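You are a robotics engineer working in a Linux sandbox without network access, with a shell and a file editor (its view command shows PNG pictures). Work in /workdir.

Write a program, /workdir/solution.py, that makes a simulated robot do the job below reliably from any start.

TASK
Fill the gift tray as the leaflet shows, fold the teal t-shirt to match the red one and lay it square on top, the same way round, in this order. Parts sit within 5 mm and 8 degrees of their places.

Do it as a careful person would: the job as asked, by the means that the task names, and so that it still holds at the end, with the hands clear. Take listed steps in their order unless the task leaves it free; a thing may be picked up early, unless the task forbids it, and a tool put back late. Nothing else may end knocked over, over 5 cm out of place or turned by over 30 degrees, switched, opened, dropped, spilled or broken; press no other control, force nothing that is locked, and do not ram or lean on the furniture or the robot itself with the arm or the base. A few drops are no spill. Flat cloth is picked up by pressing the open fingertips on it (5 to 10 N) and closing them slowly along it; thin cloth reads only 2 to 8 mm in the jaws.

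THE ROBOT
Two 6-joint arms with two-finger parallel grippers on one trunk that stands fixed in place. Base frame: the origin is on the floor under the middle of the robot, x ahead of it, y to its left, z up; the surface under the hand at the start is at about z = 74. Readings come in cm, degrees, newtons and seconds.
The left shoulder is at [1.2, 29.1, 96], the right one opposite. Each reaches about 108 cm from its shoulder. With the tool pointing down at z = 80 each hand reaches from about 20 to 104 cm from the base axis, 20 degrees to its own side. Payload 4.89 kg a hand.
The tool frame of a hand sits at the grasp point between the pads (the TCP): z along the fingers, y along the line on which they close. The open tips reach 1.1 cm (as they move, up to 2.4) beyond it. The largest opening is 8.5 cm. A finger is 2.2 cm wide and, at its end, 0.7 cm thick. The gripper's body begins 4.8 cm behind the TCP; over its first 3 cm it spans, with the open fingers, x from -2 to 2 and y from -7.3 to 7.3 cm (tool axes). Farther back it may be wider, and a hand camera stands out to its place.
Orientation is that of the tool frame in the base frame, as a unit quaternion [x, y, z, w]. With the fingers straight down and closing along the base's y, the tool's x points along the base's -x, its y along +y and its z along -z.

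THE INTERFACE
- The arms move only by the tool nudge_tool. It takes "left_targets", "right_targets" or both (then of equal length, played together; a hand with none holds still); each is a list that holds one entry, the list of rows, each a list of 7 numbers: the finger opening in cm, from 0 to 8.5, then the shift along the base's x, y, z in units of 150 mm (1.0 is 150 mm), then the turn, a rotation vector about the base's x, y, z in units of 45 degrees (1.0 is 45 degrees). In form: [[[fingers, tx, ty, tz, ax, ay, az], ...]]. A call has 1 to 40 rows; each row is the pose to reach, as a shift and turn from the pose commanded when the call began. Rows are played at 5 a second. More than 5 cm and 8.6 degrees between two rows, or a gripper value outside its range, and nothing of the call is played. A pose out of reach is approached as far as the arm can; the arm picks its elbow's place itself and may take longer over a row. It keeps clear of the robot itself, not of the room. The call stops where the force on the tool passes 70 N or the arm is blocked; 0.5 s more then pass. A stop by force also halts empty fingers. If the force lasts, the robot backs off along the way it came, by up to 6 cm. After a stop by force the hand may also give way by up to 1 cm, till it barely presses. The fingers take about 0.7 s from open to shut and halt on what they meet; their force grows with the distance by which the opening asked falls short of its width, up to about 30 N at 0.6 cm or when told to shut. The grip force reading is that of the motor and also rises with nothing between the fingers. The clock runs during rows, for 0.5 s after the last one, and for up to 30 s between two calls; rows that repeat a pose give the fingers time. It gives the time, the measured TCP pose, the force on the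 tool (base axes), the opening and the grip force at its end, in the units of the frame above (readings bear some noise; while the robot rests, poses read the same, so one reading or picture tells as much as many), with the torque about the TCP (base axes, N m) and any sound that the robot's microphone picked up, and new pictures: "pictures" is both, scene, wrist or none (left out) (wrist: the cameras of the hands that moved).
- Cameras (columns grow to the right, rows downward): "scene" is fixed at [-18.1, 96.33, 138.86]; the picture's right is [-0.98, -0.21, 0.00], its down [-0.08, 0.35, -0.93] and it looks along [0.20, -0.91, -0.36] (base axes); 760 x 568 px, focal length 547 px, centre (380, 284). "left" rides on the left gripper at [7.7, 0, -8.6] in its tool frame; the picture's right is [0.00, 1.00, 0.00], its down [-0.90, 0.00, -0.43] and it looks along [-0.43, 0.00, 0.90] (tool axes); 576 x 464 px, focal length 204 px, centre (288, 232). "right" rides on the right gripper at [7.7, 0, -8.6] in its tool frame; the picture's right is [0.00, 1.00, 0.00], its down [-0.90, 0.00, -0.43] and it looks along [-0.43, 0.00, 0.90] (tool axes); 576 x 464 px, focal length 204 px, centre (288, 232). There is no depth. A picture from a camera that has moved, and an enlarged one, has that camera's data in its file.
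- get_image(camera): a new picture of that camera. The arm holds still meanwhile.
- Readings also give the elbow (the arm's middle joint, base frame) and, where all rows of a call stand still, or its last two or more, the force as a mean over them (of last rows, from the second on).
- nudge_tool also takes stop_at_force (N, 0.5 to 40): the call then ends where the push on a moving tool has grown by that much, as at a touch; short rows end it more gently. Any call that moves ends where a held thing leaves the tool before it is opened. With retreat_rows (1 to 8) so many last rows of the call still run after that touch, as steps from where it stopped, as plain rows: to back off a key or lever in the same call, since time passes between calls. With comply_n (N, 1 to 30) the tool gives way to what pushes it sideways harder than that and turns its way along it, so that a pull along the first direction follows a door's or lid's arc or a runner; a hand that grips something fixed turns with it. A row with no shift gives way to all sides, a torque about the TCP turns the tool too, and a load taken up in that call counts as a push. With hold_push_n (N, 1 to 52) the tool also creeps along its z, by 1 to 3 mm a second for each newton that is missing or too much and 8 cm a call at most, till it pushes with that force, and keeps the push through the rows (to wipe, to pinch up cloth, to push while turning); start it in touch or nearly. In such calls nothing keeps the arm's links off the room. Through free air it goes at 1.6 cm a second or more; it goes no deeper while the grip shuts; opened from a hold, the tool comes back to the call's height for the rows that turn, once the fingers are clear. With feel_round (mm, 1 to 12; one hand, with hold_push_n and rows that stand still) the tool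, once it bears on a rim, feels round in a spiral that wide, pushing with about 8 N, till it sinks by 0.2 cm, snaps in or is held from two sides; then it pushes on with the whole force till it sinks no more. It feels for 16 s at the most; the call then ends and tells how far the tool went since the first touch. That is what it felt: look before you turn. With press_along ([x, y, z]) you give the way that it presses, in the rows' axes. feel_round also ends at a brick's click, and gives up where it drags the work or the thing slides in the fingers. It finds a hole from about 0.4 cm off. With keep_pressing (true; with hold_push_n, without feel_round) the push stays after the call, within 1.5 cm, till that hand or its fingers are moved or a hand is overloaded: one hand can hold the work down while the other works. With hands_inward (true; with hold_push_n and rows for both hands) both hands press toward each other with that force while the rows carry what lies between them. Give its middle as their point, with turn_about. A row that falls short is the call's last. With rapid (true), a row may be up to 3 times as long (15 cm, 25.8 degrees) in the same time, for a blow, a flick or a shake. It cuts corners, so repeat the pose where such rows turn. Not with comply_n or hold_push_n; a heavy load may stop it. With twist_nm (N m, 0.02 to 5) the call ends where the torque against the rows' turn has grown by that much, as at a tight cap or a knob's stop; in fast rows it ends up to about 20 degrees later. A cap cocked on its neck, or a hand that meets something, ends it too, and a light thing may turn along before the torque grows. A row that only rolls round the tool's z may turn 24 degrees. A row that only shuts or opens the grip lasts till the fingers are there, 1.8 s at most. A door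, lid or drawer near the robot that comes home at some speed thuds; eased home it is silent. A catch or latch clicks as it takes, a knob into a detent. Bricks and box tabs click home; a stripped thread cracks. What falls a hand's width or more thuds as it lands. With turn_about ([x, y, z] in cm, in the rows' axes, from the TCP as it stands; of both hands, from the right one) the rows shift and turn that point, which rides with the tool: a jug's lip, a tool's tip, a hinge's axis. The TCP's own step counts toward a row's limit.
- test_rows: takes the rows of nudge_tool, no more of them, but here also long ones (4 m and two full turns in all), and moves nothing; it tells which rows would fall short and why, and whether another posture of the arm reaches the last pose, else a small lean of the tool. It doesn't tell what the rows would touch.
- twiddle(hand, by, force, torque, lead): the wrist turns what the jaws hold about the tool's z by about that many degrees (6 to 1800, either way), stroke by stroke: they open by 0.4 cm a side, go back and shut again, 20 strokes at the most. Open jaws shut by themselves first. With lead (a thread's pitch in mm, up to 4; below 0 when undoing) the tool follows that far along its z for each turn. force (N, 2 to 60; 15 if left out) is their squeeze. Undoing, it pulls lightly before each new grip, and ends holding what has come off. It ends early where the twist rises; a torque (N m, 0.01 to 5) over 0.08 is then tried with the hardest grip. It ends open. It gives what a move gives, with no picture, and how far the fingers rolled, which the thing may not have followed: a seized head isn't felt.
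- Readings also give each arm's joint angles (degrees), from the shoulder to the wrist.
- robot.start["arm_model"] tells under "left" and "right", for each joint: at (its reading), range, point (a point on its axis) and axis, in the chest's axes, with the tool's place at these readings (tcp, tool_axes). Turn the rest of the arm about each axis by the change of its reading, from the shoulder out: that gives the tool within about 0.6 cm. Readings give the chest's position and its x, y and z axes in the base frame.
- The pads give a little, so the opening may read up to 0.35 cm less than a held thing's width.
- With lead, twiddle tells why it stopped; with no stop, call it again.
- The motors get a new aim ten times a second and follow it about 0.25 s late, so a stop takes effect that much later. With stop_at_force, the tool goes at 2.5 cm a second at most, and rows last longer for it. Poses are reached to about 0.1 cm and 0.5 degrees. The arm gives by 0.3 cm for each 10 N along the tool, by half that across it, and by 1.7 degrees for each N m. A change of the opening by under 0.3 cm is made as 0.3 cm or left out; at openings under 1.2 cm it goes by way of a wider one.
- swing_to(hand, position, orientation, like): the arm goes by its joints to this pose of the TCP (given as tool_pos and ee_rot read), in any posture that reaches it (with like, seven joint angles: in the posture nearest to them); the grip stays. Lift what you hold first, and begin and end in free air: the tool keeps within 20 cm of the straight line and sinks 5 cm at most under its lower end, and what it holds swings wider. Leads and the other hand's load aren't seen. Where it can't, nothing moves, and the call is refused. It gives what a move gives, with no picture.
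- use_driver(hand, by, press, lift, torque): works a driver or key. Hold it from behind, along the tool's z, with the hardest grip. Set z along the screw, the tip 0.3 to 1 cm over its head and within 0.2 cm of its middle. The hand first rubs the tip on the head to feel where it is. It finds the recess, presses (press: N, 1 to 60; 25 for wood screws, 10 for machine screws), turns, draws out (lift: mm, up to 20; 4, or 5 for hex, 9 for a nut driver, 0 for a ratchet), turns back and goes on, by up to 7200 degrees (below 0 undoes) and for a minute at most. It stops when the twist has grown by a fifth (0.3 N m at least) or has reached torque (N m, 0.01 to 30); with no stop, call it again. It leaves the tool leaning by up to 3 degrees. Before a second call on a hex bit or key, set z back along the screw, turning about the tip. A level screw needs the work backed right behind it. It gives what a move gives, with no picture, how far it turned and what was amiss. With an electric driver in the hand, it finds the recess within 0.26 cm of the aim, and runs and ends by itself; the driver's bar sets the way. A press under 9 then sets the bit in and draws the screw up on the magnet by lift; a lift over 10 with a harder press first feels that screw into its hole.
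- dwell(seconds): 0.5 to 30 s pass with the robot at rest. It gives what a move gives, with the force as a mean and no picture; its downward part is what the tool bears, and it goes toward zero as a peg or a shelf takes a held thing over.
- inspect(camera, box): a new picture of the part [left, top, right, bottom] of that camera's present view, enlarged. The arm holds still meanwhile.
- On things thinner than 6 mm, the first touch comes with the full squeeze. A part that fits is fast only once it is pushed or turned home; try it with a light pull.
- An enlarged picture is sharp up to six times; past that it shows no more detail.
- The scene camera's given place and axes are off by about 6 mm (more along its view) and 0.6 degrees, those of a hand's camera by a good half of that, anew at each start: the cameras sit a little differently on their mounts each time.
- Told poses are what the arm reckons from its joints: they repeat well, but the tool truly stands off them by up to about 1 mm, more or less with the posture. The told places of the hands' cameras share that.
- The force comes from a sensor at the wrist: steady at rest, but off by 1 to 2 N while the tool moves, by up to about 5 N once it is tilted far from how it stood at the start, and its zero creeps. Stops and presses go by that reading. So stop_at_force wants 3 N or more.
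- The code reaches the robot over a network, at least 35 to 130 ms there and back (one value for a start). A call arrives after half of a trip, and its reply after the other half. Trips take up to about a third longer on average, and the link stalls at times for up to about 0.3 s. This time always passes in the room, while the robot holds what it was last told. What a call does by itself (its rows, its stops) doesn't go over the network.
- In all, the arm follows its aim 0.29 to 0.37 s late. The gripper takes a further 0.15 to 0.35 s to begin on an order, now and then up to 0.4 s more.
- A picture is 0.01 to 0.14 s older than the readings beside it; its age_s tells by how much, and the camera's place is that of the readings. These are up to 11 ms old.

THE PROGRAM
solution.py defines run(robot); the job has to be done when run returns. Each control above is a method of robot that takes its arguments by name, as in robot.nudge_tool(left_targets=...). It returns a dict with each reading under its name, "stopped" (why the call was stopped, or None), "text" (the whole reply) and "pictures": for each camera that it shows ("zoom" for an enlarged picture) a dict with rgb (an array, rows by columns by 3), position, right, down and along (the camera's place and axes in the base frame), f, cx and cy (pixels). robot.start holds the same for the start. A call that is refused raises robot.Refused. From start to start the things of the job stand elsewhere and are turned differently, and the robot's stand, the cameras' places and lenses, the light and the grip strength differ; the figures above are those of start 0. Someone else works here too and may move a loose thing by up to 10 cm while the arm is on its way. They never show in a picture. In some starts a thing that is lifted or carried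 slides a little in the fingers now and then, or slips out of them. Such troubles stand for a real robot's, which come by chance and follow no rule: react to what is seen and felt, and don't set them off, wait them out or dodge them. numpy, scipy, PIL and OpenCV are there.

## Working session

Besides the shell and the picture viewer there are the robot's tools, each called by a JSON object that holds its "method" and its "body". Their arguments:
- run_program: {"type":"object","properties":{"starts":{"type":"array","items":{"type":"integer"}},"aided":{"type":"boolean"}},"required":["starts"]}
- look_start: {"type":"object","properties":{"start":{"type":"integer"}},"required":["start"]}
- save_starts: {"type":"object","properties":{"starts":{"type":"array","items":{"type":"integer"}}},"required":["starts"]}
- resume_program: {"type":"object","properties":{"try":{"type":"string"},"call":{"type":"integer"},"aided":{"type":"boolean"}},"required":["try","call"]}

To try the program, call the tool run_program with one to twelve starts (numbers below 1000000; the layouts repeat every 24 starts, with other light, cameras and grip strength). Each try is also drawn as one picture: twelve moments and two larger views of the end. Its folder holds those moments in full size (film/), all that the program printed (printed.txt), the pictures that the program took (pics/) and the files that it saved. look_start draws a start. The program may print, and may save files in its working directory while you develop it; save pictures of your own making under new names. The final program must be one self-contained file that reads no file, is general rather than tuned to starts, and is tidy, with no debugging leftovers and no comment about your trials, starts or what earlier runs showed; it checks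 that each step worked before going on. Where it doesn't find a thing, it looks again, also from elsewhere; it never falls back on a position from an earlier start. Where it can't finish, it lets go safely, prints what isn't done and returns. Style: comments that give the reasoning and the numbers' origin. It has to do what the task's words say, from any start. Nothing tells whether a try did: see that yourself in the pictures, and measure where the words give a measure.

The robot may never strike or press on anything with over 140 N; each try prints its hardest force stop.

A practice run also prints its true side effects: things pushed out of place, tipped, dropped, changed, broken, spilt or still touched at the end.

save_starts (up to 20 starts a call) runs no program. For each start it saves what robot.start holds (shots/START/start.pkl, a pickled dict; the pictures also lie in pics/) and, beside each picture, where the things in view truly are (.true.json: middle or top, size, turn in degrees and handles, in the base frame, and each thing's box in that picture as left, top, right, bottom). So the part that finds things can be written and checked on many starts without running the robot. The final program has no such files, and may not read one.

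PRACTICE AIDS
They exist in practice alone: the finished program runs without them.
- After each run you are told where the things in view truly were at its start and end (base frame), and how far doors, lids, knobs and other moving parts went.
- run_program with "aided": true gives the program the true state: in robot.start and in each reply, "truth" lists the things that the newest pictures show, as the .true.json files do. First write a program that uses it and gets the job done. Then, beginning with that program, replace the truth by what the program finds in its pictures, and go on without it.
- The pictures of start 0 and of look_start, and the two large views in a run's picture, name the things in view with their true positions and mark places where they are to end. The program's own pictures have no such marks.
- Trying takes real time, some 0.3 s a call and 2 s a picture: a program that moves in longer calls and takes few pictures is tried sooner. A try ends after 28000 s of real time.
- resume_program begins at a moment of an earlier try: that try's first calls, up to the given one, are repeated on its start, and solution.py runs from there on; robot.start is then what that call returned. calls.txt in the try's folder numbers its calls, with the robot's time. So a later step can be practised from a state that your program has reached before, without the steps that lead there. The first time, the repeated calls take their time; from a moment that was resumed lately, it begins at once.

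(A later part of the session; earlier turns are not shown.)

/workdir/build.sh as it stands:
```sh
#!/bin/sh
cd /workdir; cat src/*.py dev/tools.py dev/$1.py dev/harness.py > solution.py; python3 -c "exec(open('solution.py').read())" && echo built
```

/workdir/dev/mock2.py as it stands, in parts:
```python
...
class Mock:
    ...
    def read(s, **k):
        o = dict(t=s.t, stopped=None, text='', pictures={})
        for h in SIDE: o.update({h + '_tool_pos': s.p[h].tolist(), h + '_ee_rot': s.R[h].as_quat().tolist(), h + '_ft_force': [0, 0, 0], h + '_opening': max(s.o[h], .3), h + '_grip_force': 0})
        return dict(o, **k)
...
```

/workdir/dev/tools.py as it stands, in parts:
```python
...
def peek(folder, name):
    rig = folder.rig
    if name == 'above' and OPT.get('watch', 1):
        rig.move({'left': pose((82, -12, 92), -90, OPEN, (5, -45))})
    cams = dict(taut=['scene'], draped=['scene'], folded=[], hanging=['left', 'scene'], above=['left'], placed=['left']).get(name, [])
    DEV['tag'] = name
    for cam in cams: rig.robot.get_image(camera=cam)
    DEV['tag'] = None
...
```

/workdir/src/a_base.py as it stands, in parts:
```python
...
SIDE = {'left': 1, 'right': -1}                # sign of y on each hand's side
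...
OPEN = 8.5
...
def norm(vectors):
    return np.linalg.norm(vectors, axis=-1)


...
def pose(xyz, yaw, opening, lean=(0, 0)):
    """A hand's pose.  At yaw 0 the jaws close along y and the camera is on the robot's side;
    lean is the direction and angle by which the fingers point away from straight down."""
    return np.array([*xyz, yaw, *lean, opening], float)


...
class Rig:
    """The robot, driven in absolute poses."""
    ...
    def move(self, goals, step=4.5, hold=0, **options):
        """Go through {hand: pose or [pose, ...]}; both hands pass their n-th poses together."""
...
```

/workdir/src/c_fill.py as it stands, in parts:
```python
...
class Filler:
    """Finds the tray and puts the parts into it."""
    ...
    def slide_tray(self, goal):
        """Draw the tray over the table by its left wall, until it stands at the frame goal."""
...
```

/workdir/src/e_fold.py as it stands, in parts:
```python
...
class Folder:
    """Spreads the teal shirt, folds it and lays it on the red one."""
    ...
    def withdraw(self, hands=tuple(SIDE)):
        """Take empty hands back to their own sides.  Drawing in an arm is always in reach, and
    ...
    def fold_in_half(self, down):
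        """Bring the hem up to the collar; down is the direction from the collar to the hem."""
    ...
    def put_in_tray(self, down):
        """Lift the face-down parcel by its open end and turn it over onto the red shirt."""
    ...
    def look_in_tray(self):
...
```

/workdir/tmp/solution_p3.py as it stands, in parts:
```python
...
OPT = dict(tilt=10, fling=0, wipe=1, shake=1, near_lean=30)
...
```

```bash
cd /workdir && cat src/b_tray.py && cat dev/mock2.py dev/show.py dev/scans.py
```

```text
# ------------------------------------------------------------------ the tray and its parts

# The tray's frame has its origin in the tray's middle and x towards the shirts' collars.
# These sizes are measured in top views of the tray.
TRAY_HALF = np.array([19.25, 12.5])
INSERT_TOP, POCKET_FLOOR, RIM_TOP = TABLE + 4.2, TABLE + 3.6, TABLE + 4.5
INSERT_MIDDLE, INSERT_END = np.array([-13.3, 0.0]), -7.5
PILE_MIDDLE, PILE_SIZE, PILE_TOP = np.array([5.5, 0.0]), np.array([22.9, 18.9]), TABLE + 2.45

ANGLES = np.arange(0, 360, 5)
CIRCLE = np.array([unit(a) for a in ANGLES])
# Outlines from above.  A part's x axis points to the purse's stud or to the strap's outer end.
BANGLE = 2.65 * CIRCLE
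PURSE = np.array([np.sign(c) * (1.55, 2.45) + 0.35 * c for c in turned(CIRCLE, 2.5)])
COIL_AXIS = np.array([-0.11, 0.11])            # the spiral's axis is off the middle of its outline
COIL = CIRCLE * (2.72 - 0.46 * (-ANGLES[:, None] % 360) / 360) + COIL_AXIS


class Part:
    """A kind of part, and the pocket and turn that the leaflet gives it."""

    def __init__(self, name, colour, outline, height, pocket, pocket_size, turn):
        self.name, self.colour, self.outline, self.height = name, colour, outline, height
        self.pocket, self.pocket_size, self.turn = np.array(pocket), np.array(pocket_size), turn

    def home(self, tray):
        return np.array([*placed(self.pocket, tray), tray[2] + (self.turn or 0)])


# The leaflet's step 2 fills the back row and its step 3 the front row.
PARTS = [Part('purple bracelet', 'purple', BANGLE, 1.8, (-11.15, -8.65), (5.72, 5.72), None),
         Part('leather strap', 'rust', COIL, 2.2, (-11.15, 0), (5.72, 5.72), 90),
         Part('yellow bracelet', 'yellow', BANGLE, 1.8, (-11.15, 8.65), (5.72, 5.72), None),
         Part('red purse', 'rust', PURSE, 1.9, (-16.58, -4.63), (4.14, 6.04), 180),
         Part('green purse', 'green', PURSE, 1.9, (-16.58, 4.63), (4.14, 6.04), 180)]


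def insert_edges():
    """Short pieces of the insert's edges: middle, direction to the pale side, and is it a pocket's."""
    pieces = []
    for part in PARTS:
        for out in (np.array(d) for d in ((1, 0), (-1, 0), (0, 1), (0, -1))):
            for along in (-0.22, 0.22):
                pieces.append((*(part.pocket + (out / 2 + along * out[::-1]) * part.pocket_size), *out, 1))
    for y in np.linspace(-10, 10, 7):
        pieces += [(INSERT_END, y, -1, 0, 0), (0.25 - TRAY_HALF[0], y, 1, 0, 0)]
    for x in np.linspace(-17, -10, 4):
        pieces += [(x, side * (TRAY_HALF[1] - 0.25), 0, -side, 0) for side in (1, -1)]
    pieces = np.array(pieces)
    return pieces[:, :2], pieces[:, 2:4], pieces[:, 4] > 0


EDGE_MIDDLES, EDGE_NORMALS, EDGE_OF_POCKET = insert_edges()


def edge_contrast(view, tray, offsets):
    """For each edge piece and offset across it, how much paler its pale side is."""
    pale = np.log(cv2.GaussianBlur(view.rgb[..., 2], (3, 3), 0.7).astype(np.float32) + 8)
    tint = view.colours()[1]
    across = EDGE_MIDDLES[:, None] + offsets[:, None] * EDGE_NORMALS[:, None]

    def mean(image, shift):
        rows = [across + shift * EDGE_NORMALS[:, None] + along * EDGE_NORMALS[:, None, ::-1]
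                for along in np.linspace(-0.7, 0.7, 7)]
        return np.mean([view.sample(image, at_height(placed(r, tray), INSERT_TOP), np.nan) for r in rows], 0)

    contrast = np.nan_to_num(mean(pale, 0.07) - mean(pale, -0.07))
    # A part that stands in the way has an edge too, but one side of it is coloured.
    hidden = (mean(tint, 0.25) > 0.25) | (EDGE_OF_POCKET[:, None] & (mean(tint, -0.15) > 0.4))
    return np.where(hidden, 0, np.minimum(contrast, 1.5))


def seek_insert(view, tray):
    """The tray's frame near a rough one: where most of the insert's edges agree."""
    offsets = np.arange(-3.5, 3.51, 0.05)
    shifts = grid((0, 0), 2.5, 0.1).reshape(-1, 2)
    columns = np.rint((shifts @ EDGE_NORMALS.T - offsets[0]) / 0.05).astype(int)
    best = -1, tray
    for turn in tray[2] + np.arange(-8, 8.1, 2):
        frame = np.array([*(placed(INSERT_MIDDLE, tray) - turned(INSERT_MIDDLE, turn)), turn])
        contrast = ndimage.maximum_filter1d(np.clip(edge_contrast(view, frame, offsets), 0, 0.25), 5)
        scores = contrast[np.arange(len(contrast)), columns].sum(1)
        if scores.max() > best[0]:
            best = scores.max(), np.array([*placed(shifts[scores.argmax()], frame), turn])
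    return best[1]


def fit_insert(views, tray, mount, calibrate=False):
    """Fit the tray's frame to the insert's edges, and with views from several sides the
    camera's mounting error too.  Returns both and the share of edge pieces that fit."""
    state = np.concatenate([tray, mount])
    free = 9 if calibrate else 3
    for window in (0.7, 0.4, 0.25):
        offsets, found = np.arange(-window, window, 0.02), []
        for view in views:
            view = View(view.picture, state[3:])
            contrast = edge_contrast(view, state[:3], offsets)
            seen = contrast.max(1) > 0.08
            points = EDGE_MIDDLES + offsets[contrast.argmax(1)][:, None] * EDGE_NORMALS
            found.append((view, seen, view.project(at_height(placed(points[seen], state[:3]), INSERT_TOP))))

        def misfit(values):
            trial = np.concatenate([values, state[free:]])
            gaps = [((local(View(view.picture, trial[3:]).ground(pixels, INSERT_TOP), trial[:3])
                      - EDGE_MIDDLES[seen]) * EDGE_NORMALS[seen]).sum(1) / 0.06 for view, seen, pixels in found]
            return np.concatenate(gaps + [trial[3:] / 0.4])    # mounts are off by about 0.4 cm and degrees

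        fit = least_squares(misfit, state[:free], loss='soft_l1')
        state[:free] = fit.x
    return state[:3], state[3:], np.sum(abs(fit.fun[:-6]) < 2) / len(views) / len(EDGE_MIDDLES)


def find_pile(view):
    """A rough frame of the tray from the red shirt in it, or None."""
    points, cell = grid((88, -40), (30, 50), 0.25), 0.25
    red = view.sample(view.mask('red'), at_height(points, PILE_TOP))
    for blob in blobs(cv2.morphologyEx(red, cv2.MORPH_OPEN, np.ones((5, 5), np.uint8)))[:1]:
        middle, size, turn = cv2.minAreaRect(points[blob].astype(np.float32))
        if blob.sum() * cell ** 2 > 0.6 * PILE_SIZE.prod() and norm(np.sort(size)[::-1] - PILE_SIZE) < 4:
            turn = wrap(turn + (0 if size[0] > size[1] else 90), 180)
            return np.array([*(middle - turned(PILE_MIDDLE, turn)), turn])
    return None


def find_table_edge(view):
    """The x of the table's near edge: the wooden floor is tinted and the table is not."""
    points = grid((64, -18), (12, 18), 0.2)
    tint = np.median(view.sample(view.colours()[1], at_height(points, TABLE), 1.0), axis=1)
    return points[np.argmax(np.cumsum(np.minimum(tint, 0.4) - 0.2)), 0, 0]


def floor_under(xy, tray):
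    """The height on which a part at this place stands."""
    x, y = local(xy[:2], tray)
    if abs(x) > TRAY_HALF[0] or abs(y) > TRAY_HALF[1]:
        return TABLE
    if any(norm((x, y) - part.pocket) < 0.45 for part in PARTS):
        return POCKET_FLOOR
    return INSERT_TOP if x < INSERT_END else PILE_TOP


def spot_parts(view, tray, table_edge):
    """Rough places of the parts in a wide view: {part: xy}."""
    points, cell = grid((84, -22), (28, 52), 0.15), 0.15
    in_tray = (abs(local(points, tray)) < TRAY_HALF).all(-1)
    spots = at_height(points, np.where(in_tray, INSERT_TOP, TABLE) + 1.2)
    brightness = view.sample(view.colours()[2], spots)
    # The red shirt's print, the ribbon reels beyond the tray and the floor have the parts' colours too.
    wrong = ((abs(local(points, tray) - PILE_MIDDLE) < (7, 6)).all(-1)
             | (local(points, tray)[..., 1] < -TRAY_HALF[1] - 6) | (points[..., 0] < table_edge + 0.6))
    best = {}
    for colour in {part.colour for part in PARTS}:
        mask = (view.sample(view.mask(colour) * 255, spots) > 100) & ~wrong
        gap = 5 if colour == 'rust' else 9     # a bracelet's thin ring may show gaps
        mask = cv2.morphologyEx(mask.astype(np.uint8), cv2.MORPH_CLOSE, np.ones((gap, gap), np.uint8))
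        for blob in blobs(mask):
            middle, size, _ = cv2.minAreaRect(points[blob].astype(np.float32))
            area = blob.sum() * cell ** 2
            if area < (8 if colour in ('rust', 'green') else 2.5) or min(size) < 3 or max(size) > 9:
                continue
            kinds = [part for part in PARTS if part.colour == colour]
            if colour == 'rust':       # the purse's red is about as bright as the table, the strap's under half
                kinds = kinds[1:] if np.median(brightness[blob]) > -0.58 else kinds[:1]
            best.setdefault(kinds[0], np.array(middle))
    return best


def still_there(view, part, frame, floor):
    """Whether a slanting view shows the part's colour all round the rim of its top."""
    rim = at_height(placed(0.94 * part.outline, frame), floor + part.height - 0.2)
    return view.sample(cv2.dilate(view.mask(part.colour, 1.6), np.ones((3, 3))), rim[None]).mean() > 0.85


def fit_part(view, part, guess, floor):
    """Fit a part's frame to its outline, from a guess within about 1.5 cm.  None if it isn't there."""
    mask = view.mask('leather' if part.outline is COIL else part.colour)
    mask = cv2.morphologyEx(mask, cv2.MORPH_OPEN, np.ones((2, 2), np.uint8))
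    mask[rows, columns] = norm(view.ground(np.c_[columns, rows], floor + part.height * 0.7) - guess) < 4.8
    patches = blobs(cv2.morphologyEx(mask, cv2.MORPH_CLOSE, np.ones((5, 5), np.uint8)))
    if not patches or patches[0].sum() < 150:
        return None
    top = floor + part.height - 0.1            # the edges are rounded by about 0.1 cm
    hull = cv2.convexHull(np.argwhere(patches[0])[:, ::-1].astype(np.float32))[:, 0]
    extent = (view.ground(hull, top) @ CIRCLE.T).max(0)

    def misfit(values):
        """How far the picture's outline reaches past the model's in each direction."""
        rim = placed(part.outline, values)
        foot = view.ground(view.project(at_height(rim, floor + 0.3)), top)
        return extent - (np.vstack([rim, foot]) @ CIRCLE.T).max(0) - values[3]

    middle = 2 * extent @ CIRCLE / len(CIRCLE)
    turns = [0] if part.turn is None else range(0, 360, 45)
    fit = min((least_squares(misfit, [*middle, turn, 0], loss='soft_l1', f_scale=0.04, x_scale=[1, 1, 30, 1])
               for turn in turns), key=lambda f: f.cost)
    if np.percentile(abs(fit.fun), 70) > 0.1 or abs(fit.x[3]) > 0.25:
        return None
    frame = np.array([*fit.x[:2], wrap(fit.x[2])])
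    if part.outline is PURSE:
        # The outline is the same both ways round; the brass stud sits 0.9 cm off the middle.
        gold = view.mask('yellow').astype(np.float32)
        studs = [view.sample(gold, at_height(placed(grid((x, 0), 0.5, 0.05), frame), top + 0.2)).mean()
                 for x in (0.9, -0.9)]
        if max(studs) < 0.05:
            return None
        frame[2] += 180 * np.argmax(studs)
    if part.outline is COIL:
        # The strap's end is a step of one thickness in the outline.  A dark seam runs along the
        # middle of that thickness, so the reddest point across it counts.
        angles, redness = frame[2] + np.arange(-30, 30, 0.25), view.colours()[1]
        band = np.array([[unit(a) * r for a in angles] for r in np.arange(2.44, 2.7, 0.03)]) + placed(COIL_AXIS, frame)
        along = view.sample(redness, at_height(band, top + 0.1)).max(0)
        step = ndimage.gaussian_filter1d(along, 6, order=1)
        frame[2] = angles[np.argmin(step)]
    return frame
"""Dry run of the cloth code: rows are checked, pictures are drawn from scripted outlines."""
import sys, pickle, glob, traceback
src = ''.join(open(f).read() for f in sorted(glob.glob('/workdir/src/*.py')))
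exec(src); np.set_printoptions(precision=1, suppress=True, linewidth=200)
FULL = np.vstack([HALF_PATTERN, HALF_PATTERN[:0:-1] * (1, -1)])
def recorded(s, pat='*_end*_*.pkl'):
    V = [View(pickle.load(open(f, 'rb')), np.zeros(6)) for f in sorted(glob.glob(f'/workdir/runs/011_start{s}/' + pat))[::-1]]
    return Cloth(V).rim
class Mock:
    class Refused(Exception): pass
    def __init__(s):
        s.p = {h: PARK[h][:3].copy() for h in SIDE}; s.R = {h: rotation(PARK[h]) for h in SIDE}; s.o = {h: 8.5 for h in SIDE}; s.t = 0
        s.start = s.read(); s.scene = lambda who: []; s.span = 52
    def read(s, **k):
        o = dict(t=s.t, stopped=None, text='', pictures={})
        for h in SIDE: o.update({h + '_tool_pos': s.p[h].tolist(), h + '_ee_rot': s.R[h].as_quat().tolist(), h + '_ft_force': [0, 0, 0], h + '_opening': max(s.o[h], .3), h + '_grip_force': 0})
        return dict(o, **k)
    def spare(s, h, p, R):
        along = R.apply([0, 0, 1]); lean = unit(bearing(along)) * np.degrees(np.arccos(np.clip(-along[2], -1, 1)))
        yaw = bearing((leaning(lean).inv() * R).apply([-1, 0, 0]))
        return spare_reach(h, pose(p, yaw, 0, lean)), wrap(yaw - outward(h, p))
    def test_rows(s, **k):
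        for h in SIDE:
            for r in k.get(h + '_targets', [[]])[0]:
                if s.spare(h, s.p[h] + 15 * np.array(r[1:4]), Rotation.from_rotvec(np.array(r[4:]) * 45, degrees=True) * s.R[h])[0] < 0: return {'would fall short': 1}
        return {}
    def nudge_tool(s, rapid=False, stop_at_force=None, **k):
        hs = [h for h in SIDE if h + '_targets' in k]; n = {len(k[h + '_targets'][0]) for h in hs}; assert len(n) == 1 and max(n) <= 40
        p0, R0 = dict(s.p), dict(s.R); who = [f.name for f in traceback.extract_stack()][-5:-2]; stop = None; worst = 99; near = 99; low = 999
        for i in range(max(n)):
            for h in hs:
                r = k[h + '_targets'][0][i]; p = p0[h] + 15 * np.array(r[1:4]); R = Rotation.from_rotvec(np.array(r[4:]) * 45, degrees=True) * R0[h]
                m = 3 if rapid else 1
                assert norm(p - s.p[h]) <= 5 * m and np.degrees((R * s.R[h].inv()).magnitude()) <= 8.6 * m, (who, i, norm(p - s.p[h]))
                s.p[h], s.R[h], s.o[h] = p, R, r[0]; sp, tw = s.spare(h, p, R); worst = min(worst, sp)
                if abs(tw) > 160: print('  TWIST', who, h, tw)
                low = min(low, (p + R.apply([7.7, 0, -8.6]))[2] - 74)
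            s.t += .2; near = min(near, norm(s.p['left'] - s.p['right']))
            if stop_at_force and norm(s.p['left'] - s.p['right']) > s.span + 1: stop = 'force'; break
        s.t += .6
        if VERB or worst < 0 or low < 4: print('  SHORT' if worst < 0 else '  ', f't{s.t:.0f}', who, f'rows {i + 1} spare {worst:.1f} near {near:.0f} cam {low:.0f}', *[s.p[h] for h in hs])
        return s.read(stopped=stop)
    def get_image(s, camera):
        R = s.R[camera]; pic = dict(position=s.p[camera] + R.apply([7.7, 0, -8.6]), right=R.apply([0, 1, 0]), down=R.apply([-.9026, 0, -.4305]), along=R.apply([-.4305, 0, .9026]), f=204, cx=288, cy=232, rgb=np.full((464, 576, 3), 170, np.uint8))
        v = View(pic, np.zeros(6))
        for poly in s.scene([f.name for f in traceback.extract_stack()]): cv2.fillPoly(pic['rgb'], [np.rint(v.project(at_height(poly, 74.3)) * 16).astype(np.int32)], (25, 105, 105), shift=4)
        return dict(pictures={camera: pic, 'zoom': pic})
    def inspect(s, camera, box): return s.get_image(camera)
def rect(frame, x0, x1, y): return placed([(x0, -y), (x1, -y), (x1, y), (x0, y)], frame)
def trial(state, edge):
    m = Mock(); rig = Rig(m); f = Filler(rig); f.table_edge = edge; f.tray = np.array([edge + 24.2, -63, 0]); f.follow_tray = lambda: None
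    fo = Folder(rig, f); S = dict(state='heap', n=0)
    def wrapf(name, before=None, after=None):
        g = getattr(fo, name)
        def w(*a):
            if VERB: print(name)
            before and before(*a); r = g(*a); after and after(*a); return r
        setattr(fo, name, w)
    def side(sl, hem): m.span = 32.5; S['neck'] = SIDE[sl.hand]; S['state'] = 'near'; print('   side', sl.hand, sl.point, round(sl.yaw), sl.lean, hem.point, round(hem.yaw), hem.lean)
    wrapf('lay_by_side', side); wrapf('shake_out', None, lambda *a: S.update(state='diag'))
    def scene(who):
        if 'lowest_corner' in who:
            sd = 1 if m.o['left'] == 0 else -1; return [np.array([(edge + 17, -5 * sd), (edge + 22, 2 * sd), (edge + 22, 30 * sd), (edge + 12, 30 * sd), (edge + 13, 0)])]
        if S['state'] == 'heap': return [recorded(state, '*heap_*.pkl')]
        if S['state'] == 'diag': return [recorded(state) + (edge - 62, 0)]
        n = S['neck']; fr = np.array([edge + 10.2, 3 + n * 21.6, -90 * n + 2])
        if 'look_in_tray' in who: return [rect(f.tray, -5.5, 16.5, 9.3)]
        if 'put_in_tray' in who: return [rect(fr, 0, 22.3, 9.4)]
        if 'fold_in_half' in who: return [rect(fr, 0, 43.3, 9.4)]
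        return [placed(np.c_[FULL[:, 0], n * np.maximum(n * FULL[:, 1], -9.5)], fr)]
    m.scene = scene; OPT['rounds'] = 4
    try: fo.fold()
    except (GiveUp, Setback) as e: print('ENDED', e)
    print('== state', state, edge, 't', round(m.t))
VERB = '-v' in sys.argv
for a in sys.argv[1:]:
    if '=' in a: OPT[a.split('=')[0]] = int(a.split('=')[1])
for st in [int(a) for a in sys.argv[1:] if a.isdigit()]:
    for edge in (64.5, 59.7)[:1 if VERB else 2]: trial(st, edge)
import sys, pickle, cv2, numpy as np
n, sc = int(sys.argv[1]), float(sys.argv[2]); ims = []
for f in sys.argv[3:]:
    im = pickle.load(open(f, 'rb'))['rgb'][..., ::-1]
    if 'scene' not in f and not f.endswith('_s.pkl') and '-flip' not in f: im = im[::-1, ::-1]
    im = cv2.resize(im, (int(576 * sc), int(464 * sc)), interpolation=cv2.INTER_AREA)
    lab = f.split('start')[-1][:-4]; cv2.putText(im, lab, (3, 13), 0, .45, (0, 0, 0), 3); cv2.putText(im, lab, (3, 13), 0, .45, (255, 255, 255), 1); ims.append(im)
while len(ims) % n: ims.append(ims[0] * 0)
cv2.imwrite('/workdir/tmp/m.png', np.vstack([np.hstack(ims[i:i + n]) for i in range(0, len(ims), n)]))
import sys
exec(open('/workdir/dev/viz.py').read())
run=sys.argv[1]; n=int(sys.argv[2]); ims=[]
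for s in sys.argv[3:]:
    fs=sorted(glob.glob(f'/workdir/runs/{run}_start{s}/*_scan_r.pkl')); row=[]
    for a,b in list(zip(fs[::2],fs[1::2]))[1:n+1]: row.append(draw([a,b],f'{s}:{a.split("/")[-1][:3]}',S=3.4,X=(54,110),Y=(-40,40)))
    ims+=row+[row[0]*0]*(n-len(row))
sheet(ims,n)
```

```bash
cd /workdir && python3 - <<'E'
import re
s=open('dev/mock2.py').read()
s=s.replace("if stop_at_force and norm(","if stop_at_force == 3.5 and norm(")
open('dev/mock2.py','w').write(s)
s=open('dev/tools.py').read()
s=s.replace("""    if name == 'above' and OPT.get('watch', 1):
        rig.move({'left': pose((82, -12, 92), -90, OPEN, (5, -45))})
""","")
s=s.replace("hanging=['left', 'scene'], above=['left'], placed=['left'])","lifted=['left', 'right'], hanging=['left', 'right', 'scene'], above=['scene'], placed=['left', 'right', 'scene'])")
open('dev/tools.py','w').write(s)
E
python3 dev/mock2.py 0 -v 2>&1 | tail -60; sed -n 185,200p runs/018_start19/log.txt | cut -c1-200; grep -n "#19[0-9] " runs/018_start19/log.txt | cut -c1-220
```

```text
plain gap 53.181039011665334
   t45 ['fling', 'carry', 'move'] rows 4 spare 20.2 near 54 cam 40 [ 73.8  27.  113.7] [ 73.8 -27.  113.7]
   t46 ['fling', 'carry', 'move'] rows 5 spare 5.6 near 54 cam 18 [94.8 26.9 91.7] [ 94.8 -26.9  91.7]
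   t48 ['fling', 'carry', 'move'] rows 6 spare 20.0 near 54 cam 10 [72.4 26.8 80.2] [ 72.4 -26.8  80.2]
far tip [105.5 -18.7]
   t50 ['lay_plainly', 'carry', 'move'] rows 4 spare 25.5 near 53 cam 11 [69.  34.6 78. ] [ 69.  -18.6  78. ]
   t52 ['lay_plainly', 'release', 'move'] rows 7 spare 25.5 near 53 cam 13 [69.  39.1 85.9] [ 69.  -23.1  85.9]
   t54 ['lay_out', 'scan', 'move'] rows 8 spare 1.2 near 42 cam 23 [ 66.  36. 106.] [ 81.4  -3.  108.2]
   t55 ['lay_out', 'scan', 'move'] rows 2 spare 3.0 near 46 cam 41 [ 66.  36. 106.] [ 85.2 -10.1 111.1]
SIDE 81 [('left', array([68.6, 18.7]), -5, array([ 0., -0.])), ('right', array([97.4,  8.4]), 10, array([39.3,  7.3]))]
lay_by_side
   side left [68.6 18.7] -5 [ 0. -0.] [97.4  8.4] 10 [39.3  7.3]
   t58 ['lay_by_side', 'pinch', 'move'] rows 11 spare 1.2 near 29 cam 4 [68.6 19.6 76. ] [95.8  9.2 76.2]
   t59 ['pinch', 'carry', 'move'] rows 5 spare 1.5 near 29 cam 4 [68.6 18.7 76.3] [95.9  8.1 76.5]
   t63 ['stretch', 'carry', 'move'] rows 18 spare 2.9 near 25 cam 7 [ 82.9  13.2 125.7] [ 82.8 -17.9 122.5]
   t64 ['stretch', 'carry', 'move'] rows 2 spare 12.8 near 33 cam 56 [ 82.9  15.1 126. ] [ 82.8 -19.8 122.3]
gap 33.1 {'tilt': 6, 'extra': 0, 'near_lean': 30, 'flat': 0.55, 'skew': 3.2, 'wipe': 1, 'land': 2.0, 'slack': 2.6, 'short': 1.9, 'end': -1, 'bite': 6.0, 'ptilt': 5, 'drag': 1.0, 'rounds': 4}
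   t66 ['fling', 'carry', 'move'] rows 3 spare 15.2 near 30 cam 56 [ 73.9  13.1 125.7] [ 73.9 -16.9 122.5]
   t67 ['fling', 'carry', 'move'] rows 5 spare 1.1 near 30 cam 34 [ 94.9  13.  103.7] [ 94.8 -16.8 100.5]
   t70 ['fling', 'carry', 'move'] rows 11 spare 15.0 near 30 cam 11 [52.5 13.  79.2] [ 62.4 -16.8  79.2]
print 0
   t73 ['fold_over', 'carry', 'move'] rows 10 spare 14.9 near 30 cam 12 [77.8 12.4 77.8] [ 68.8 -16.3  77.8]
   t75 ['fold_over', 'release', 'move'] rows 7 spare 9.6 near 30 cam 12 [82.3 12.4 85.7] [ 73.3 -16.3  85.7]
   t78 ['lay_out', 'scan', 'move'] rows 12 spare 1.2 near 30 cam 22 [ 66.  36. 106.] [ 81.4  -3.  108.2]
   t79 ['lay_out', 'scan', 'move'] rows 2 spare 3.0 near 46 cam 41 [ 66.  36. 106.] [ 85.2 -10.1 111.1]
near_fold [ 74.6  24.6 -87.8] flat 1.0 [9.4 9.6] 0.11007458123386549 0.0
far 18.799161944841565 [('left', array([97.2, 12.9]), -73, array([  8.7, -28.7])), ('right', array([ 89.3, -16.8]), 92, array([-0.,  0.]))]
   t82 ['fold_far_side', 'pinch', 'move'] rows 16 spare 1.4 near 32 cam 6 [99.  14.6 76.3] [ 90.9 -16.7  76. ]
   t84 ['pinch', 'carry', 'move'] rows 5 spare 2.3 near 32 cam 6 [96.8 14.1 76.6] [ 89.3 -16.8  76.3]
   t87 ['fold_over', 'carry', 'move'] rows 10 spare 4.3 near 31 cam 9 [71.7 12.1 78. ] [ 81.5 -17.   78. ]
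   t89 ['fold_over', 'release', 'move'] rows 7 spare 13.0 near 31 cam 13 [67.2 12.  85.9] [ 77.  -17.2  85.9]
   t92 ['fold_in_half', 'scan', 'move'] rows 12 spare 1.2 near 32 cam 22 [ 66.  36. 106.] [ 81.4  -3.  108.2]
   t93 ['fold_in_half', 'scan', 'move'] rows 2 spare 3.0 near 46 cam 41 [ 66.  36. 106.] [ 85.2 -10.1 111.1]
strip [ 75.5   2.9 -88.1] [43.4 18.9] 0.9966432387785903
   t97 ['fold_in_half', 'pinch', 'move'] rows 18 spare 1.4 near 14 cam 6 [ 82.3 -17.4  76.3] [ 68.2 -17.7  76.3]
   t98 ['pinch', 'carry', 'move'] rows 5 spare 2.3 near 14 cam 6 [ 82.2 -15.2  76.6] [ 68.  -15.4  76.6]
   t102 ['fold_over', 'carry', 'move'] rows 15 spare 3.6 near 14 cam 8 [81.9 19.5 78.2] [66.9 18.8 77.9]
   t104 ['fold_over', 'release', 'move'] rows 7 spare 10.5 near 15 cam 8 [81.7 24.  86.2] [66.8 23.3 85.9]
   t105 ['put_in_tray', 'scan', 'move'] rows 3 spare 12.7 near 16 cam 16 [81.7 33.  89.2] [66.8 14.3 88.9]
   t107 ['put_in_tray', 'scan', 'move'] rows 7 spare 1.2 near 24 cam 22 [ 66.  36. 106.] [ 81.4  -3.  108.2]
   t108 ['put_in_tray', 'scan', 'move'] rows 2 spare 3.0 near 46 cam 41 [ 66.  36. 106.] [ 85.2 -10.1 111.1]
parcel [ 75.1  13.3 -88. ] [22.2 18.8] 0.9964256855769711
   t112 ['slide_tray', 'travel', 'move'] rows 14 spare 4.5 near 50 cam 17 [ 88.7 -50.5  82.5]
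   t114 ['put_in_tray', 'slide_tray', 'move'] rows 7 spare 8.9 near 93 cam 14 [ 88.7 -50.5  79.2]
   t115 ['put_in_tray', 'slide_tray', 'move'] rows 2 spare 9.3 near 93 cam 14 [ 88.7 -50.5  79.2]
   t120 ['put_in_tray', 'slide_tray', 'move'] rows 22 spare 9.0 near 49 cam 14 [79.8 -3.  79.2]
   t121 ['put_in_tray', 'slide_tray', 'move'] rows 2 spare 9.0 near 49 cam 14 [79.8 -3.  79.2]
   t122 ['put_in_tray', 'slide_tray', 'move'] rows 2 spare 8.1 near 46 cam 17 [79.8 -3.  85.2]
   t125 ['put_in_tray', 'pinch', 'move'] rows 12 spare 10.0 near 15 cam 6 [81.6 22.8 76. ] [67.  22.3 76.3]
   t126 ['pinch', 'carry', 'move'] rows 6 spare 10.8 near 15 cam 6 [81.7 19.8 76.3] [66.9 19.3 76.6]
   t128 ['go', 'carry', 'move'] rows 4 spare 11.7 near 15 cam 8 [81.7 19.7 84.7] [66.9 19.2 84.4]
   t130 ['go', 'carry', 'move'] rows 8 spare 2.9 near 15 cam 16 [ 82.2   4.1 101.6] [ 67.4   3.6 101.3]
   t135 ['go', 'carry', 'move'] rows 22 spare 3.1 near 15 cam 31 [ 72.9  -8.7 101.6] [ 72.9 -23.5 101.3]
   t138 ['go', 'carry', 'move'] rows 12 spare 1.1 near 15 cam 10 [90.6 -8.4 80.8] [ 91.1 -23.5  80.6]
   t140 ['put_in_tray', 'release', 'move'] rows 7 spare 0.9 near 15 cam 10 [94.8 -8.2 88.5] [ 95.6 -23.5  88.5]
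   t144 ['put_in_tray', 'withdraw', 'move'] rows 17 spare 5.7 near 16 cam 21 [ 66. -36. 106.]
   t148 ['put_in_tray', 'withdraw', 'move'] rows 17 spare 3.3 near 41 cam 27 [ 66.  36. 106.]
   t150 ['fold', 'look_in_tray', 'move'] rows 7 spare 0.5 near 57 cam 38 [ 88.1 -16.4 103. ]
in tray [-0.4 -0.1] 0.01638440555500189 [20.3 17.2] 1.0196127763576477 0.0
== state 0 64.5 t 150
#147 t195.5 r455 lowest_corner<shake_out<g | l [81.8, 14.1, 104.1] F[0.2, -0.3, -0.5] o8.52 g0.0 | r [75.7, -30.2, 96.1] F[0.9, 0.3, -0.2] o0.32 g45.1 
#148 pic 070_lowest_corner_l
#149 test every row is in reach
#150 t198.7 r510 pinch<lowest_corner<shake_out<g | l [79.4, -12.8, 76.9] F[-2.9, -1.8, 14.8] o4.64 g4.5 
#151 t201.0 r561 pinch<lowest_corner<shake_out | l [79.0, -14.7, 77.3] F[-0.3, 3.4, 15.7] o0.64 g18.1 
#152 t205.5 r634 lowest_corner<shake_out<g | l [75.0, -6.8, 137.2] F[-2.7, 2.1, -4.4] o0.48 g44.5 | r [66.1, -36.0, 105.9] F[-0.4, 0.7, 0.3] o8.52 g0.0 
#153 t207.8 r662 lowest_corner<shake_out<g | l [75.0, -6.8, 137.1] F[-2.9, 2.3, -4.4] o0.48 g44.7 
#154 t212.8 r722 lowest_corner<shake_out<g | l [75.5, 30.2, 96.0] F[-1.3, 0.6, -1.5] o0.48 g44.2 | r [81.9, -14.0, 104.0] F[0.0, 0.3, 0.0] o8.52 g0.1 
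#155 pic 071_lowest_corner_r
#156 test every row is in reach
#157 t215.5 r749 pinch<lowest_corner<shake_out<g | r [82.7, 2.6, 76.5] F[-1.5, 0.8, 8.3] o4.56 g1.8 
#158 t217.2 r769 pinch<lowest_corner<shake_out | r [82.8, 4.8, 76.8] F[-0.7, 0.2, 9.0] o0.52 g9.2 
#159 t220.3 r807 stretch<shake_out<g | l [83.1, 16.6, 115.6] F[-2.0, 1.9, -2.8] o0.48 g45.1 | r [83.2, -16.8, 115.7] F[1.3, -0.7, -1.1] o0.48 g6.9 
#160 t222.9 r842 stretch<shake_out<g | l [83.1, 20.6, 115.6] F[-1.9, -1.5, -2.6] o0.48 g45.1 | r [83.2, -20.7, 115.8] F[1.6, 1.5, -0.8] o0.48 g7.8 stopped in row 6 (left hand): the force on the tool c
plain gap 39.305701769434336
#161 t224.6 r861 fling<lay_plainly<shake_out | l [69.2, 20.2, 113.8] F[-2.4, 0.4, -2.2] o0.48 g44.8 | r [69.2, -20.2, 113.7] F[2.3, 0.7, -0.7] o0.48 g7.8 
237:#190 t275.2 r1294 fold_over<fold_far_side<fold | l [71.0, 22.8, 77.9] F[0.5, -0.8, 0.5] o0.32 g45.1 | r [66.3, -5.6, 78.0] F[0.4, 0.5, 1.1] o0.4 g10.9 
238:#191 t278.0 r1321 release<fold_over<fold_far_side<fold | l [66.5, 22.7, 85.9] F[0.0, -0.4, -0.5] o3.0 g0.0 | r [61.8, -5.7, 85.8] F[0.1, 0.2, -0.7] o3.0 g0.0 
239:#192 t280.9 r1327 scan<scan<fold_in_half<fold | l [66.0, 36.2, 106.0] F[-0.3, 0.1, -0.2] o8.52 g0.1 | r [76.8, -3.0, 108.1] F[-0.3, 0.5, -0.5] o8.52 g0.1 
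240:#193 pic 079_scan_r
241:#194 t282.1 r1330 scan<scan<fold_in_half<fold | l [66.0, 36.1, 106.0] F[-0.3, -0.2, -0.2] o8.52 g0.0 | r [80.5, -10.2, 111.1] F[0.4, 0.2, -0.1] o8.52 g0.0 
242:#195 pic 080_scan_r
245:#196 test every row is in reach
246:#197 t286.1 r1342 pinch<fold_in_half<fold<run | l [75.1, 24.6, 76.4] F[-1.4, -1.3, 9.1] o4.56 g2.0 | r [62.0, 24.6, 76.7] F[1.5, 0.8, 7.2] o4.56 g1.4 
247:#198 t287.8 r1366 pinch<fold_in_half<fold | l [75.2, 22.5, 76.8] F[-1.6, 3.1, 10.9] o0.32 g44.5 | r [61.9, 22.5, 76.9] F[1.3, 2.5, 4.7] o0.28 g45.3 
248:#199 t291.5 r1421 fold_over<fold_in_half<fold | l [75.3, -12.1, 78.3] F[-0.4, -0.4, 0.9] o0.32 g45.1 | r [62.2, -12.4, 78.0] F[1.8, 1.3, 2.4] o0.28 g44.9 
```

```bash
cd /workdir && cat > dev/p5.py <<'E'
def run(robot):
    rig = Rig(robot); f = Filler(rig)
    f.tray = np.array([83.47, -53.01, 0.04]); f.table_edge = 59.8; rig.mount['right'] = np.array([0.392, -0.040, -0.107, 0.075, -0.401, -0.178])
    home = f.tray.copy()
    for h in SIDE: rig.aim[h][6] = 3.0
    fo = Folder(rig, f)
    fo.put_in_tray(fo.fold_in_half(90))
    fo.look_in_tray()
    f.slide_tray(home)
    fo.look_in_tray()
    fo.withdraw()
E
./build.sh p5
```

```text
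built
```

{"method": "resume_program", "body": {"try": "018_start19", "call": 191, "aided": true}}

```text
start 19: the program ran to its end; ended at 381 s after 66 calls; force stops 0; side effects: none; picture: runs/019_start19/film.png
truly, at the start (base frame, cm): gift bracelet middle [68.9, -31.8, 74.9], turned -89.0 degrees; coiled leather strap middle [82.5, -33.1, 75.1], turned 115.0 degrees; gift bracelet middle [68.1, -16.7, 74.9], turned -108.0 degrees; coin purse middle [76.9, -25.5, 74.9], turned -176.0 degrees; coin purse middle [69.7, -6.0, 74.9], turned 5.0 degrees; teal t-shirt middle [88.1, -18.3, 77.0], its own corners (two of the hem, then the upper outer ends) [[84.6, -17.2, 74.2], [85.6, -11.4, 74.2], [83.7, -15.1, 76.3], [91.6, -18.3, 74.1]], the middle of its top edge [91.4, -12.0, 74.2], 21% lying open; card gift tray middle [83.5, -53.0, 76.2], turned -90.0 degrees
truly, at the end (base frame, cm): gift bracelet middle [72.1, -44.0, 78.5], turned -100.0 degrees; coiled leather strap middle [72.1, -52.6, 78.7], turned -91.0 degrees; gift bracelet middle [72.0, -61.3, 78.5], turned -113.0 degrees; coin purse middle [66.7, -47.9, 78.5], turned -91.0 degrees; coin purse middle [66.6, -57.2, 78.5], turned -90.0 degrees; teal t-shirt middle [86.7, -53.7, 78.6], its own corners (two of the hem, then the upper outer ends) [[94.9, -48.5, 79.4], [94.3, -56.9, 77.5], [85.7, -51.0, 77.0], [87.7, -56.8, 77.8]], the middle of its top edge [92.7, -57.9, 78.7], 23% lying open; card gift tray middle [83.2, -52.8, 76.2], turned -91.0 degrees; folded red t-shirt middle [88.7, -52.7, 75.4], turned -91.0 degrees
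```

```bash
cd /workdir; cut -c1-230 runs/019_start19/log.txt; ls runs/019_start19
```

```text
#1 t282.0 r734 scan<scan<fold_in_half<run | l [66.0, 35.9, 106.0] F[-0.4, -0.4, -0.3] o8.52 g0.0 | r [76.8, -3.0, 108.2] F[-0.4, 0.1, -1.0] o8.52 g0.0 
#2 pic 001_scan_r
#3 t284.1 r737 scan<scan<fold_in_half<run | l [66.0, 36.0, 106.0] F[-0.3, -0.2, -0.2] o8.52 g0.0 | r [80.5, -10.1, 111.1] F[0.7, 0.4, -0.3] o8.52 g0.1 
#4 pic 002_scan_r
SCAN area 701.875 [([[66.1, 24.6, 75.7], [68.8, 23.7, 76.2], [64.7, -6.1, 76.4], [73.1, -7.4, 75.9]], [70.2, -16.3, 74.2], 0.49, 77.1)]
strip [69.22  4.12 90.52] [43.39 17.28] 0.9360487601654406
#5 test every row is in reach
#6 t288.2 r745 pinch<fold_in_half<run<run | l [75.1, 24.5, 76.5] F[0.3, -1.0, 9.0] o4.56 g1.4 | r [61.9, 24.6, 76.7] F[1.8, 1.3, 6.8] o4.56 g1.0 
#7 t289.9 r757 pinch<fold_in_half<run | l [75.2, 22.4, 76.8] F[-0.1, 2.6, 9.7] o0.32 g45.0 | r [61.9, 22.4, 76.9] F[1.9, 2.8, 6.1] o0.28 g44.8 
#8 t292.7 r783 fold_in_half<run<run | l [75.0, 36.4, 78.0] F[-0.4, -0.3, -0.6] o0.32 g44.0 | r [61.7, 36.4, 77.6] F[1.0, 0.5, 0.1] o0.28 g44.3 
#9 t296.5 r851 fold_over<fold_in_half<run | l [75.3, 1.9, 78.3] F[0.0, -0.3, 0.3] o0.32 g44.9 | r [62.0, 1.7, 78.0] F[1.6, 1.0, 3.2] o0.28 g45.2 
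#10 t299.2 r888 release<fold_over<fold_in_half<run | l [75.3, -2.6, 86.2] F[0.2, -0.1, -0.7] o3.04 g0.0 | r [62.1, -2.8, 85.8] F[1.2, 0.9, -1.4] o2.96 g0.1 
#11 t300.7 r890 scan<scan<put_in_tray<run | l [75.3, 6.4, 89.3] F[-0.3, -0.8, -0.2] o3.04 g0.1 | r [62.1, -11.8, 88.8] F[1.0, 1.1, -0.2] o2.96 g0.0 
#12 t303.0 r893 scan<scan<put_in_tray<run | l [66.0, 35.9, 106.1] F[0.1, -0.6, -0.2] o8.48 g0.0 | r [76.8, -3.0, 108.1] F[0.2, -0.3, -0.3] o8.52 g0.0 
#13 pic 003_scan_r
#14 t305.1 r897 scan<scan<put_in_tray<run | l [66.0, 36.0, 106.1] F[-0.1, -0.2, -0.1] o8.48 g0.1 | r [80.5, -10.1, 111.2] F[0.5, 0.4, -0.4] o8.52 g0.1 
#15 pic 004_scan_r
SCAN area 369.6875 [([[66.6, -1.5, 75.0], [74.4, 1.1, 75.0], [65.1, 7.1, 76.0], [73.7, 6.1, 75.5]], [71.0, -3.2, 74.2], 0.25, 78.1)]
parcel [69.67  7.03 91.94] [22.47 17.76] 0.9263629368532672
#16 t308.7 r903 insert_view<refit_tray<follow_tray | r [77.9, -53.0, 98.0] F[0.1, 0.6, -0.1] o8.52 g0.1 
#17 pic 005_insert_view_r
#18 pic 006_insert_view_rz
     fit_insert -> (array([ 83.5 , -52.96,   0.11]), array([ 0.39, -0.04, -0.11,  0.07, -0.4 , -0.18]), np.float64(0.6612903225806451))
#19 t311.4 r908 slide_tray<put_in_tray<run | r [83.5, -40.5, 82.4] F[0.1, 0.4, 0.0] o1.8 g0.1 
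#20 t313.5 r911 slide_tray<put_in_tray<run<run | r [83.6, -40.4, 79.2] F[0.4, 0.4, 0.0] o1.8 g0.0 
#21 t315.0 r914 slide_tray<put_in_tray<run<run | r [83.6, -40.5, 79.2] F[0.0, -0.2, 2.7] o0.28 g40.3 
#22 t318.7 r925 slide_tray<put_in_tray<run<run | r [75.1, -9.3, 79.2] F[-1.0, -2.0, -0.1] o0.28 g40.1 
#23 t320.2 r927 slide_tray<put_in_tray<run<run | r [75.0, -9.2, 79.2] F[0.3, -0.1, -0.4] o1.8 g0.1 
#24 t321.4 r928 slide_tray<put_in_tray<run<run | r [75.1, -9.3, 85.1] F[0.3, 0.4, -0.8] o1.8 g0.1 
#25 t323.7 r931 insert_view<refit_tray<follow_tray | r [69.5, -21.7, 98.0] F[0.3, 0.1, -0.3] o1.8 g0.0 
#26 pic 007_insert_view_r
#27 pic 008_insert_view_rz
     fit_insert -> (array([ 75.14, -21.58,   0.55]), array([ 0.39, -0.04, -0.11,  0.07, -0.4 , -0.18]), np.float64(0.7096774193548387))
#28 test every row is in reach
#29 t327.6 r946 pinch<put_in_tray<run<run | l [62.7, -1.6, 76.6] F[-1.4, 1.2, 3.9] o6.0 g1.5 | r [76.4, -2.4, 76.3] F[0.5, 0.2, 5.7] o6.08 g1.5 
#30 t330.3 r995 pinch<put_in_tray<run | l [62.4, 1.3, 77.1] F[-1.0, -2.5, 6.3] o0.44 g15.0 | r [76.3, 0.5, 77.0] F[0.6, 1.6, 10.9] o1.6 g6.8 
#31 t332.7 r1038 go<put_in_tray<run | l [62.4, 0.7, 84.4] F[-1.3, 0.3, -1.3] o0.44 g14.8 | r [76.2, 1.2, 84.7] F[0.5, 0.1, -1.1] o0.64 g33.2 
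#32 pic 009_lifted_l
#33 pic 010_lifted_r
#34 t335.2 r1079 go<put_in_tray<run | l [61.8, 16.2, 101.3] F[-1.4, 0.2, -1.1] o0.44 g14.8 | r [75.4, 16.5, 101.6] F[0.4, -0.7, -0.2] o0.64 g32.7 
#35 pic 011_hanging_l
#36 pic 012_hanging_r
#37 pic 013_hanging_s
#38 t340.6 r1155 go<put_in_tray<run | l [68.1, -14.2, 101.2] F[-0.6, 1.1, -1.6] o0.4 g14.0 | r [68.3, -28.0, 101.6] F[0.3, 0.7, -0.7] o0.64 g32.2 
#39 pic 014_above_s
#40 t343.9 r1205 go<put_in_tray<run | l [86.3, -14.1, 80.7] F[-0.8, 1.2, -1.7] o0.4 g13.8 | r [86.4, -27.8, 81.0] F[0.8, 0.4, 1.3] o0.64 g31.8 
#41 pic 015_placed_l
#42 pic 016_placed_r
#43 pic 017_placed_s
#44 t346.8 r1237 release<put_in_tray<run<run | l [90.5, -13.9, 88.4] F[-1.4, 1.2, -1.9] o3.0 g0.1 | r [90.9, -27.7, 88.9] F[0.2, 0.6, 0.1] o3.04 g0.0 
#45 t350.3 r1242 withdraw<put_in_tray<run<run | r [66.0, -36.0, 106.0] F[-0.1, 0.9, -0.2] o8.52 g0.1 
#46 t354.6 r1247 withdraw<put_in_tray<run<run | l [66.0, 35.9, 106.0] F[-0.2, -0.3, -0.8] o8.52 g0.0 
#47 t356.6 r1249 look_in_tray<run<run<<module> | r [86.4, -21.5, 103.1] F[-0.1, 0.6, -0.1] o8.52 g0.2 
#48 pic 018_look_in_tray_r
#49 pic 019_look_in_tray_rz
in tray [-0.64 -0.02] 6.862674495526959 [21.4  18.57] 0.853483732274653 8.875
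#50 t358.9 r1254 insert_view<refit_tray<follow_tray | r [69.4, -21.8, 98.0] F[0.4, 0.3, 0.4] o8.52 g0.1 
#51 pic 020_insert_view_r
#52 pic 021_insert_view_rz
     fit_insert -> (array([ 75.14, -21.62,   0.4 ]), array([ 0.39, -0.04, -0.11,  0.07, -0.4 , -0.18]), np.float64(0.5967741935483871))
#53 t361.6 r1258 slide_tray<run<run | r [75.1, -9.1, 82.5] F[0.1, 0.6, 0.2] o1.84 g0.1 
#54 t363.8 r1261 slide_tray<run<run<<module> | r [75.2, -9.1, 79.2] F[-0.1, 0.5, 0.2] o1.84 g0.0 
#55 t365.5 r1276 slide_tray<run<run<<module> | r [75.2, -9.1, 79.2] F[1.0, -0.6, -0.2] o0.28 g40.2 
#56 t369.2 r1296 slide_tray<run<run<<module> | r [83.5, -40.5, 79.2] F[0.1, 2.8, 0.7] o0.32 g40.0 
#57 t370.7 r1299 slide_tray<run<run<<module> | r [83.5, -40.5, 79.2] F[0.0, 0.4, 0.1] o1.8 g0.1 
#58 t371.8 r1301 slide_tray<run<run<<module> | r [83.5, -40.5, 85.2] F[0.3, 0.1, -0.7] o1.8 g0.0 
#59 t374.1 r1304 insert_view<refit_tray<follow_tray | r [77.9, -53.0, 98.0] F[0.3, 0.7, 0.2] o1.8 g0.1 
#60 pic 022_insert_view_r
#61 pic 023_insert_view_rz
     fit_insert -> (array([ 83.2 , -52.78,  -0.62]), array([ 0.39, -0.04, -0.11,  0.07, -0.4 , -0.18]), np.float64(0.5967741935483871))
#62 t376.8 r1309 look_in_tray<run<run<<module> | r [91.4, -52.5, 102.9] F[0.1, 0.7, -0.1] o8.52 g0.1 
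#63 pic 024_look_in_tray_r
#64 pic 025_look_in_tray_rz
in tray [-0.48  0.04] 8.361198723002417 [21.34 18.65] 0.8416984005861105 9.75
#65 t378.5 r1313 withdraw<run<run<<module> | l [66.0, 35.9, 106.1] F[-0.3, -0.4, -0.1] o8.52 g0.0 
#66 t380.8 r1316 withdraw<run<run<<module> | r [66.0, -36.0, 106.1] F[0.6, -0.2, -0.4] o8.52 g0.1 
real 1315.7451431751251
001_scan_r.pkl
002_scan_r.pkl
003_scan_r.pkl
004_scan_r.pkl
005_insert_view_r.pkl
006_insert_view_rz.pkl
007_insert_view_r.pkl
008_insert_view_rz.pkl
009_lifted_l.pkl
010_lifted_r.pkl
011_hanging_l.pkl
012_hanging_r.pkl
013_hanging_s.pkl
014_above_s.pkl
015_placed_l.pkl
016_placed_r.pkl
017_placed_s.pkl
018_look_in_tray_r.pkl
019_look_in_tray_rz.pkl
020_insert_view_r.pkl
021_insert_view_rz.pkl
022_insert_view_r.pkl
023_insert_view_rz.pkl
024_look_in_tray_r.pkl
025_look_in_tray_rz.pkl
calls.txt
film
film.png
log.txt
pics
printed.txt
solution.py
```

View /workdir/runs/019_start19/film.png

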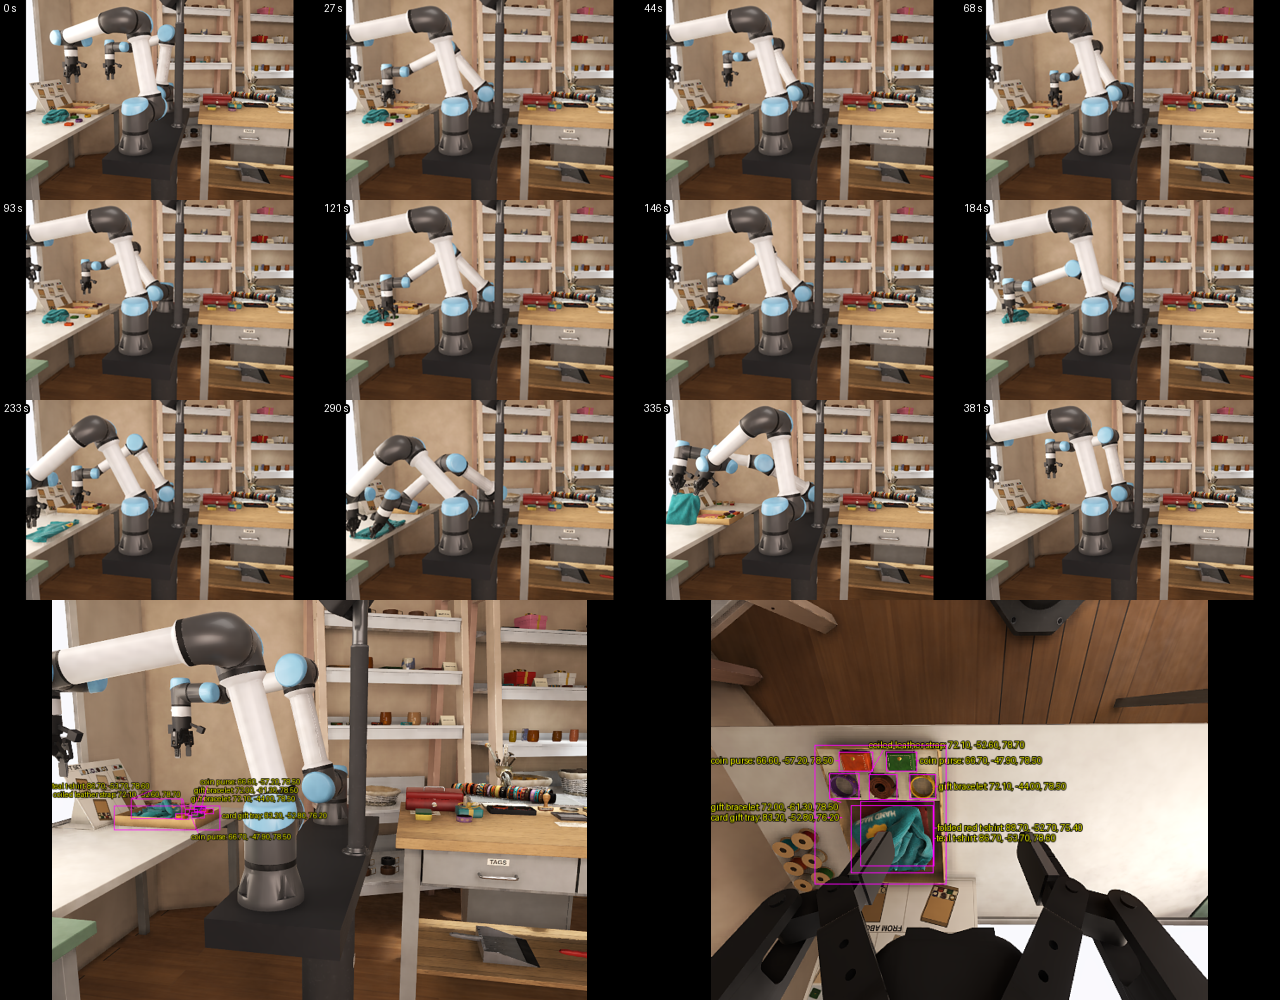

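```bash
cd /workdir && R=runs/019_start19; python3 dev/show.py 3 0.9 $R/003*.pkl $R/009*.pkl $R/010*.pkl $R/011*.pkl $R/012*.pkl $R/013*.pkl $R/015*.pkl $R/016*.pkl $R/019*.pkl
```

```text
(no output)
```

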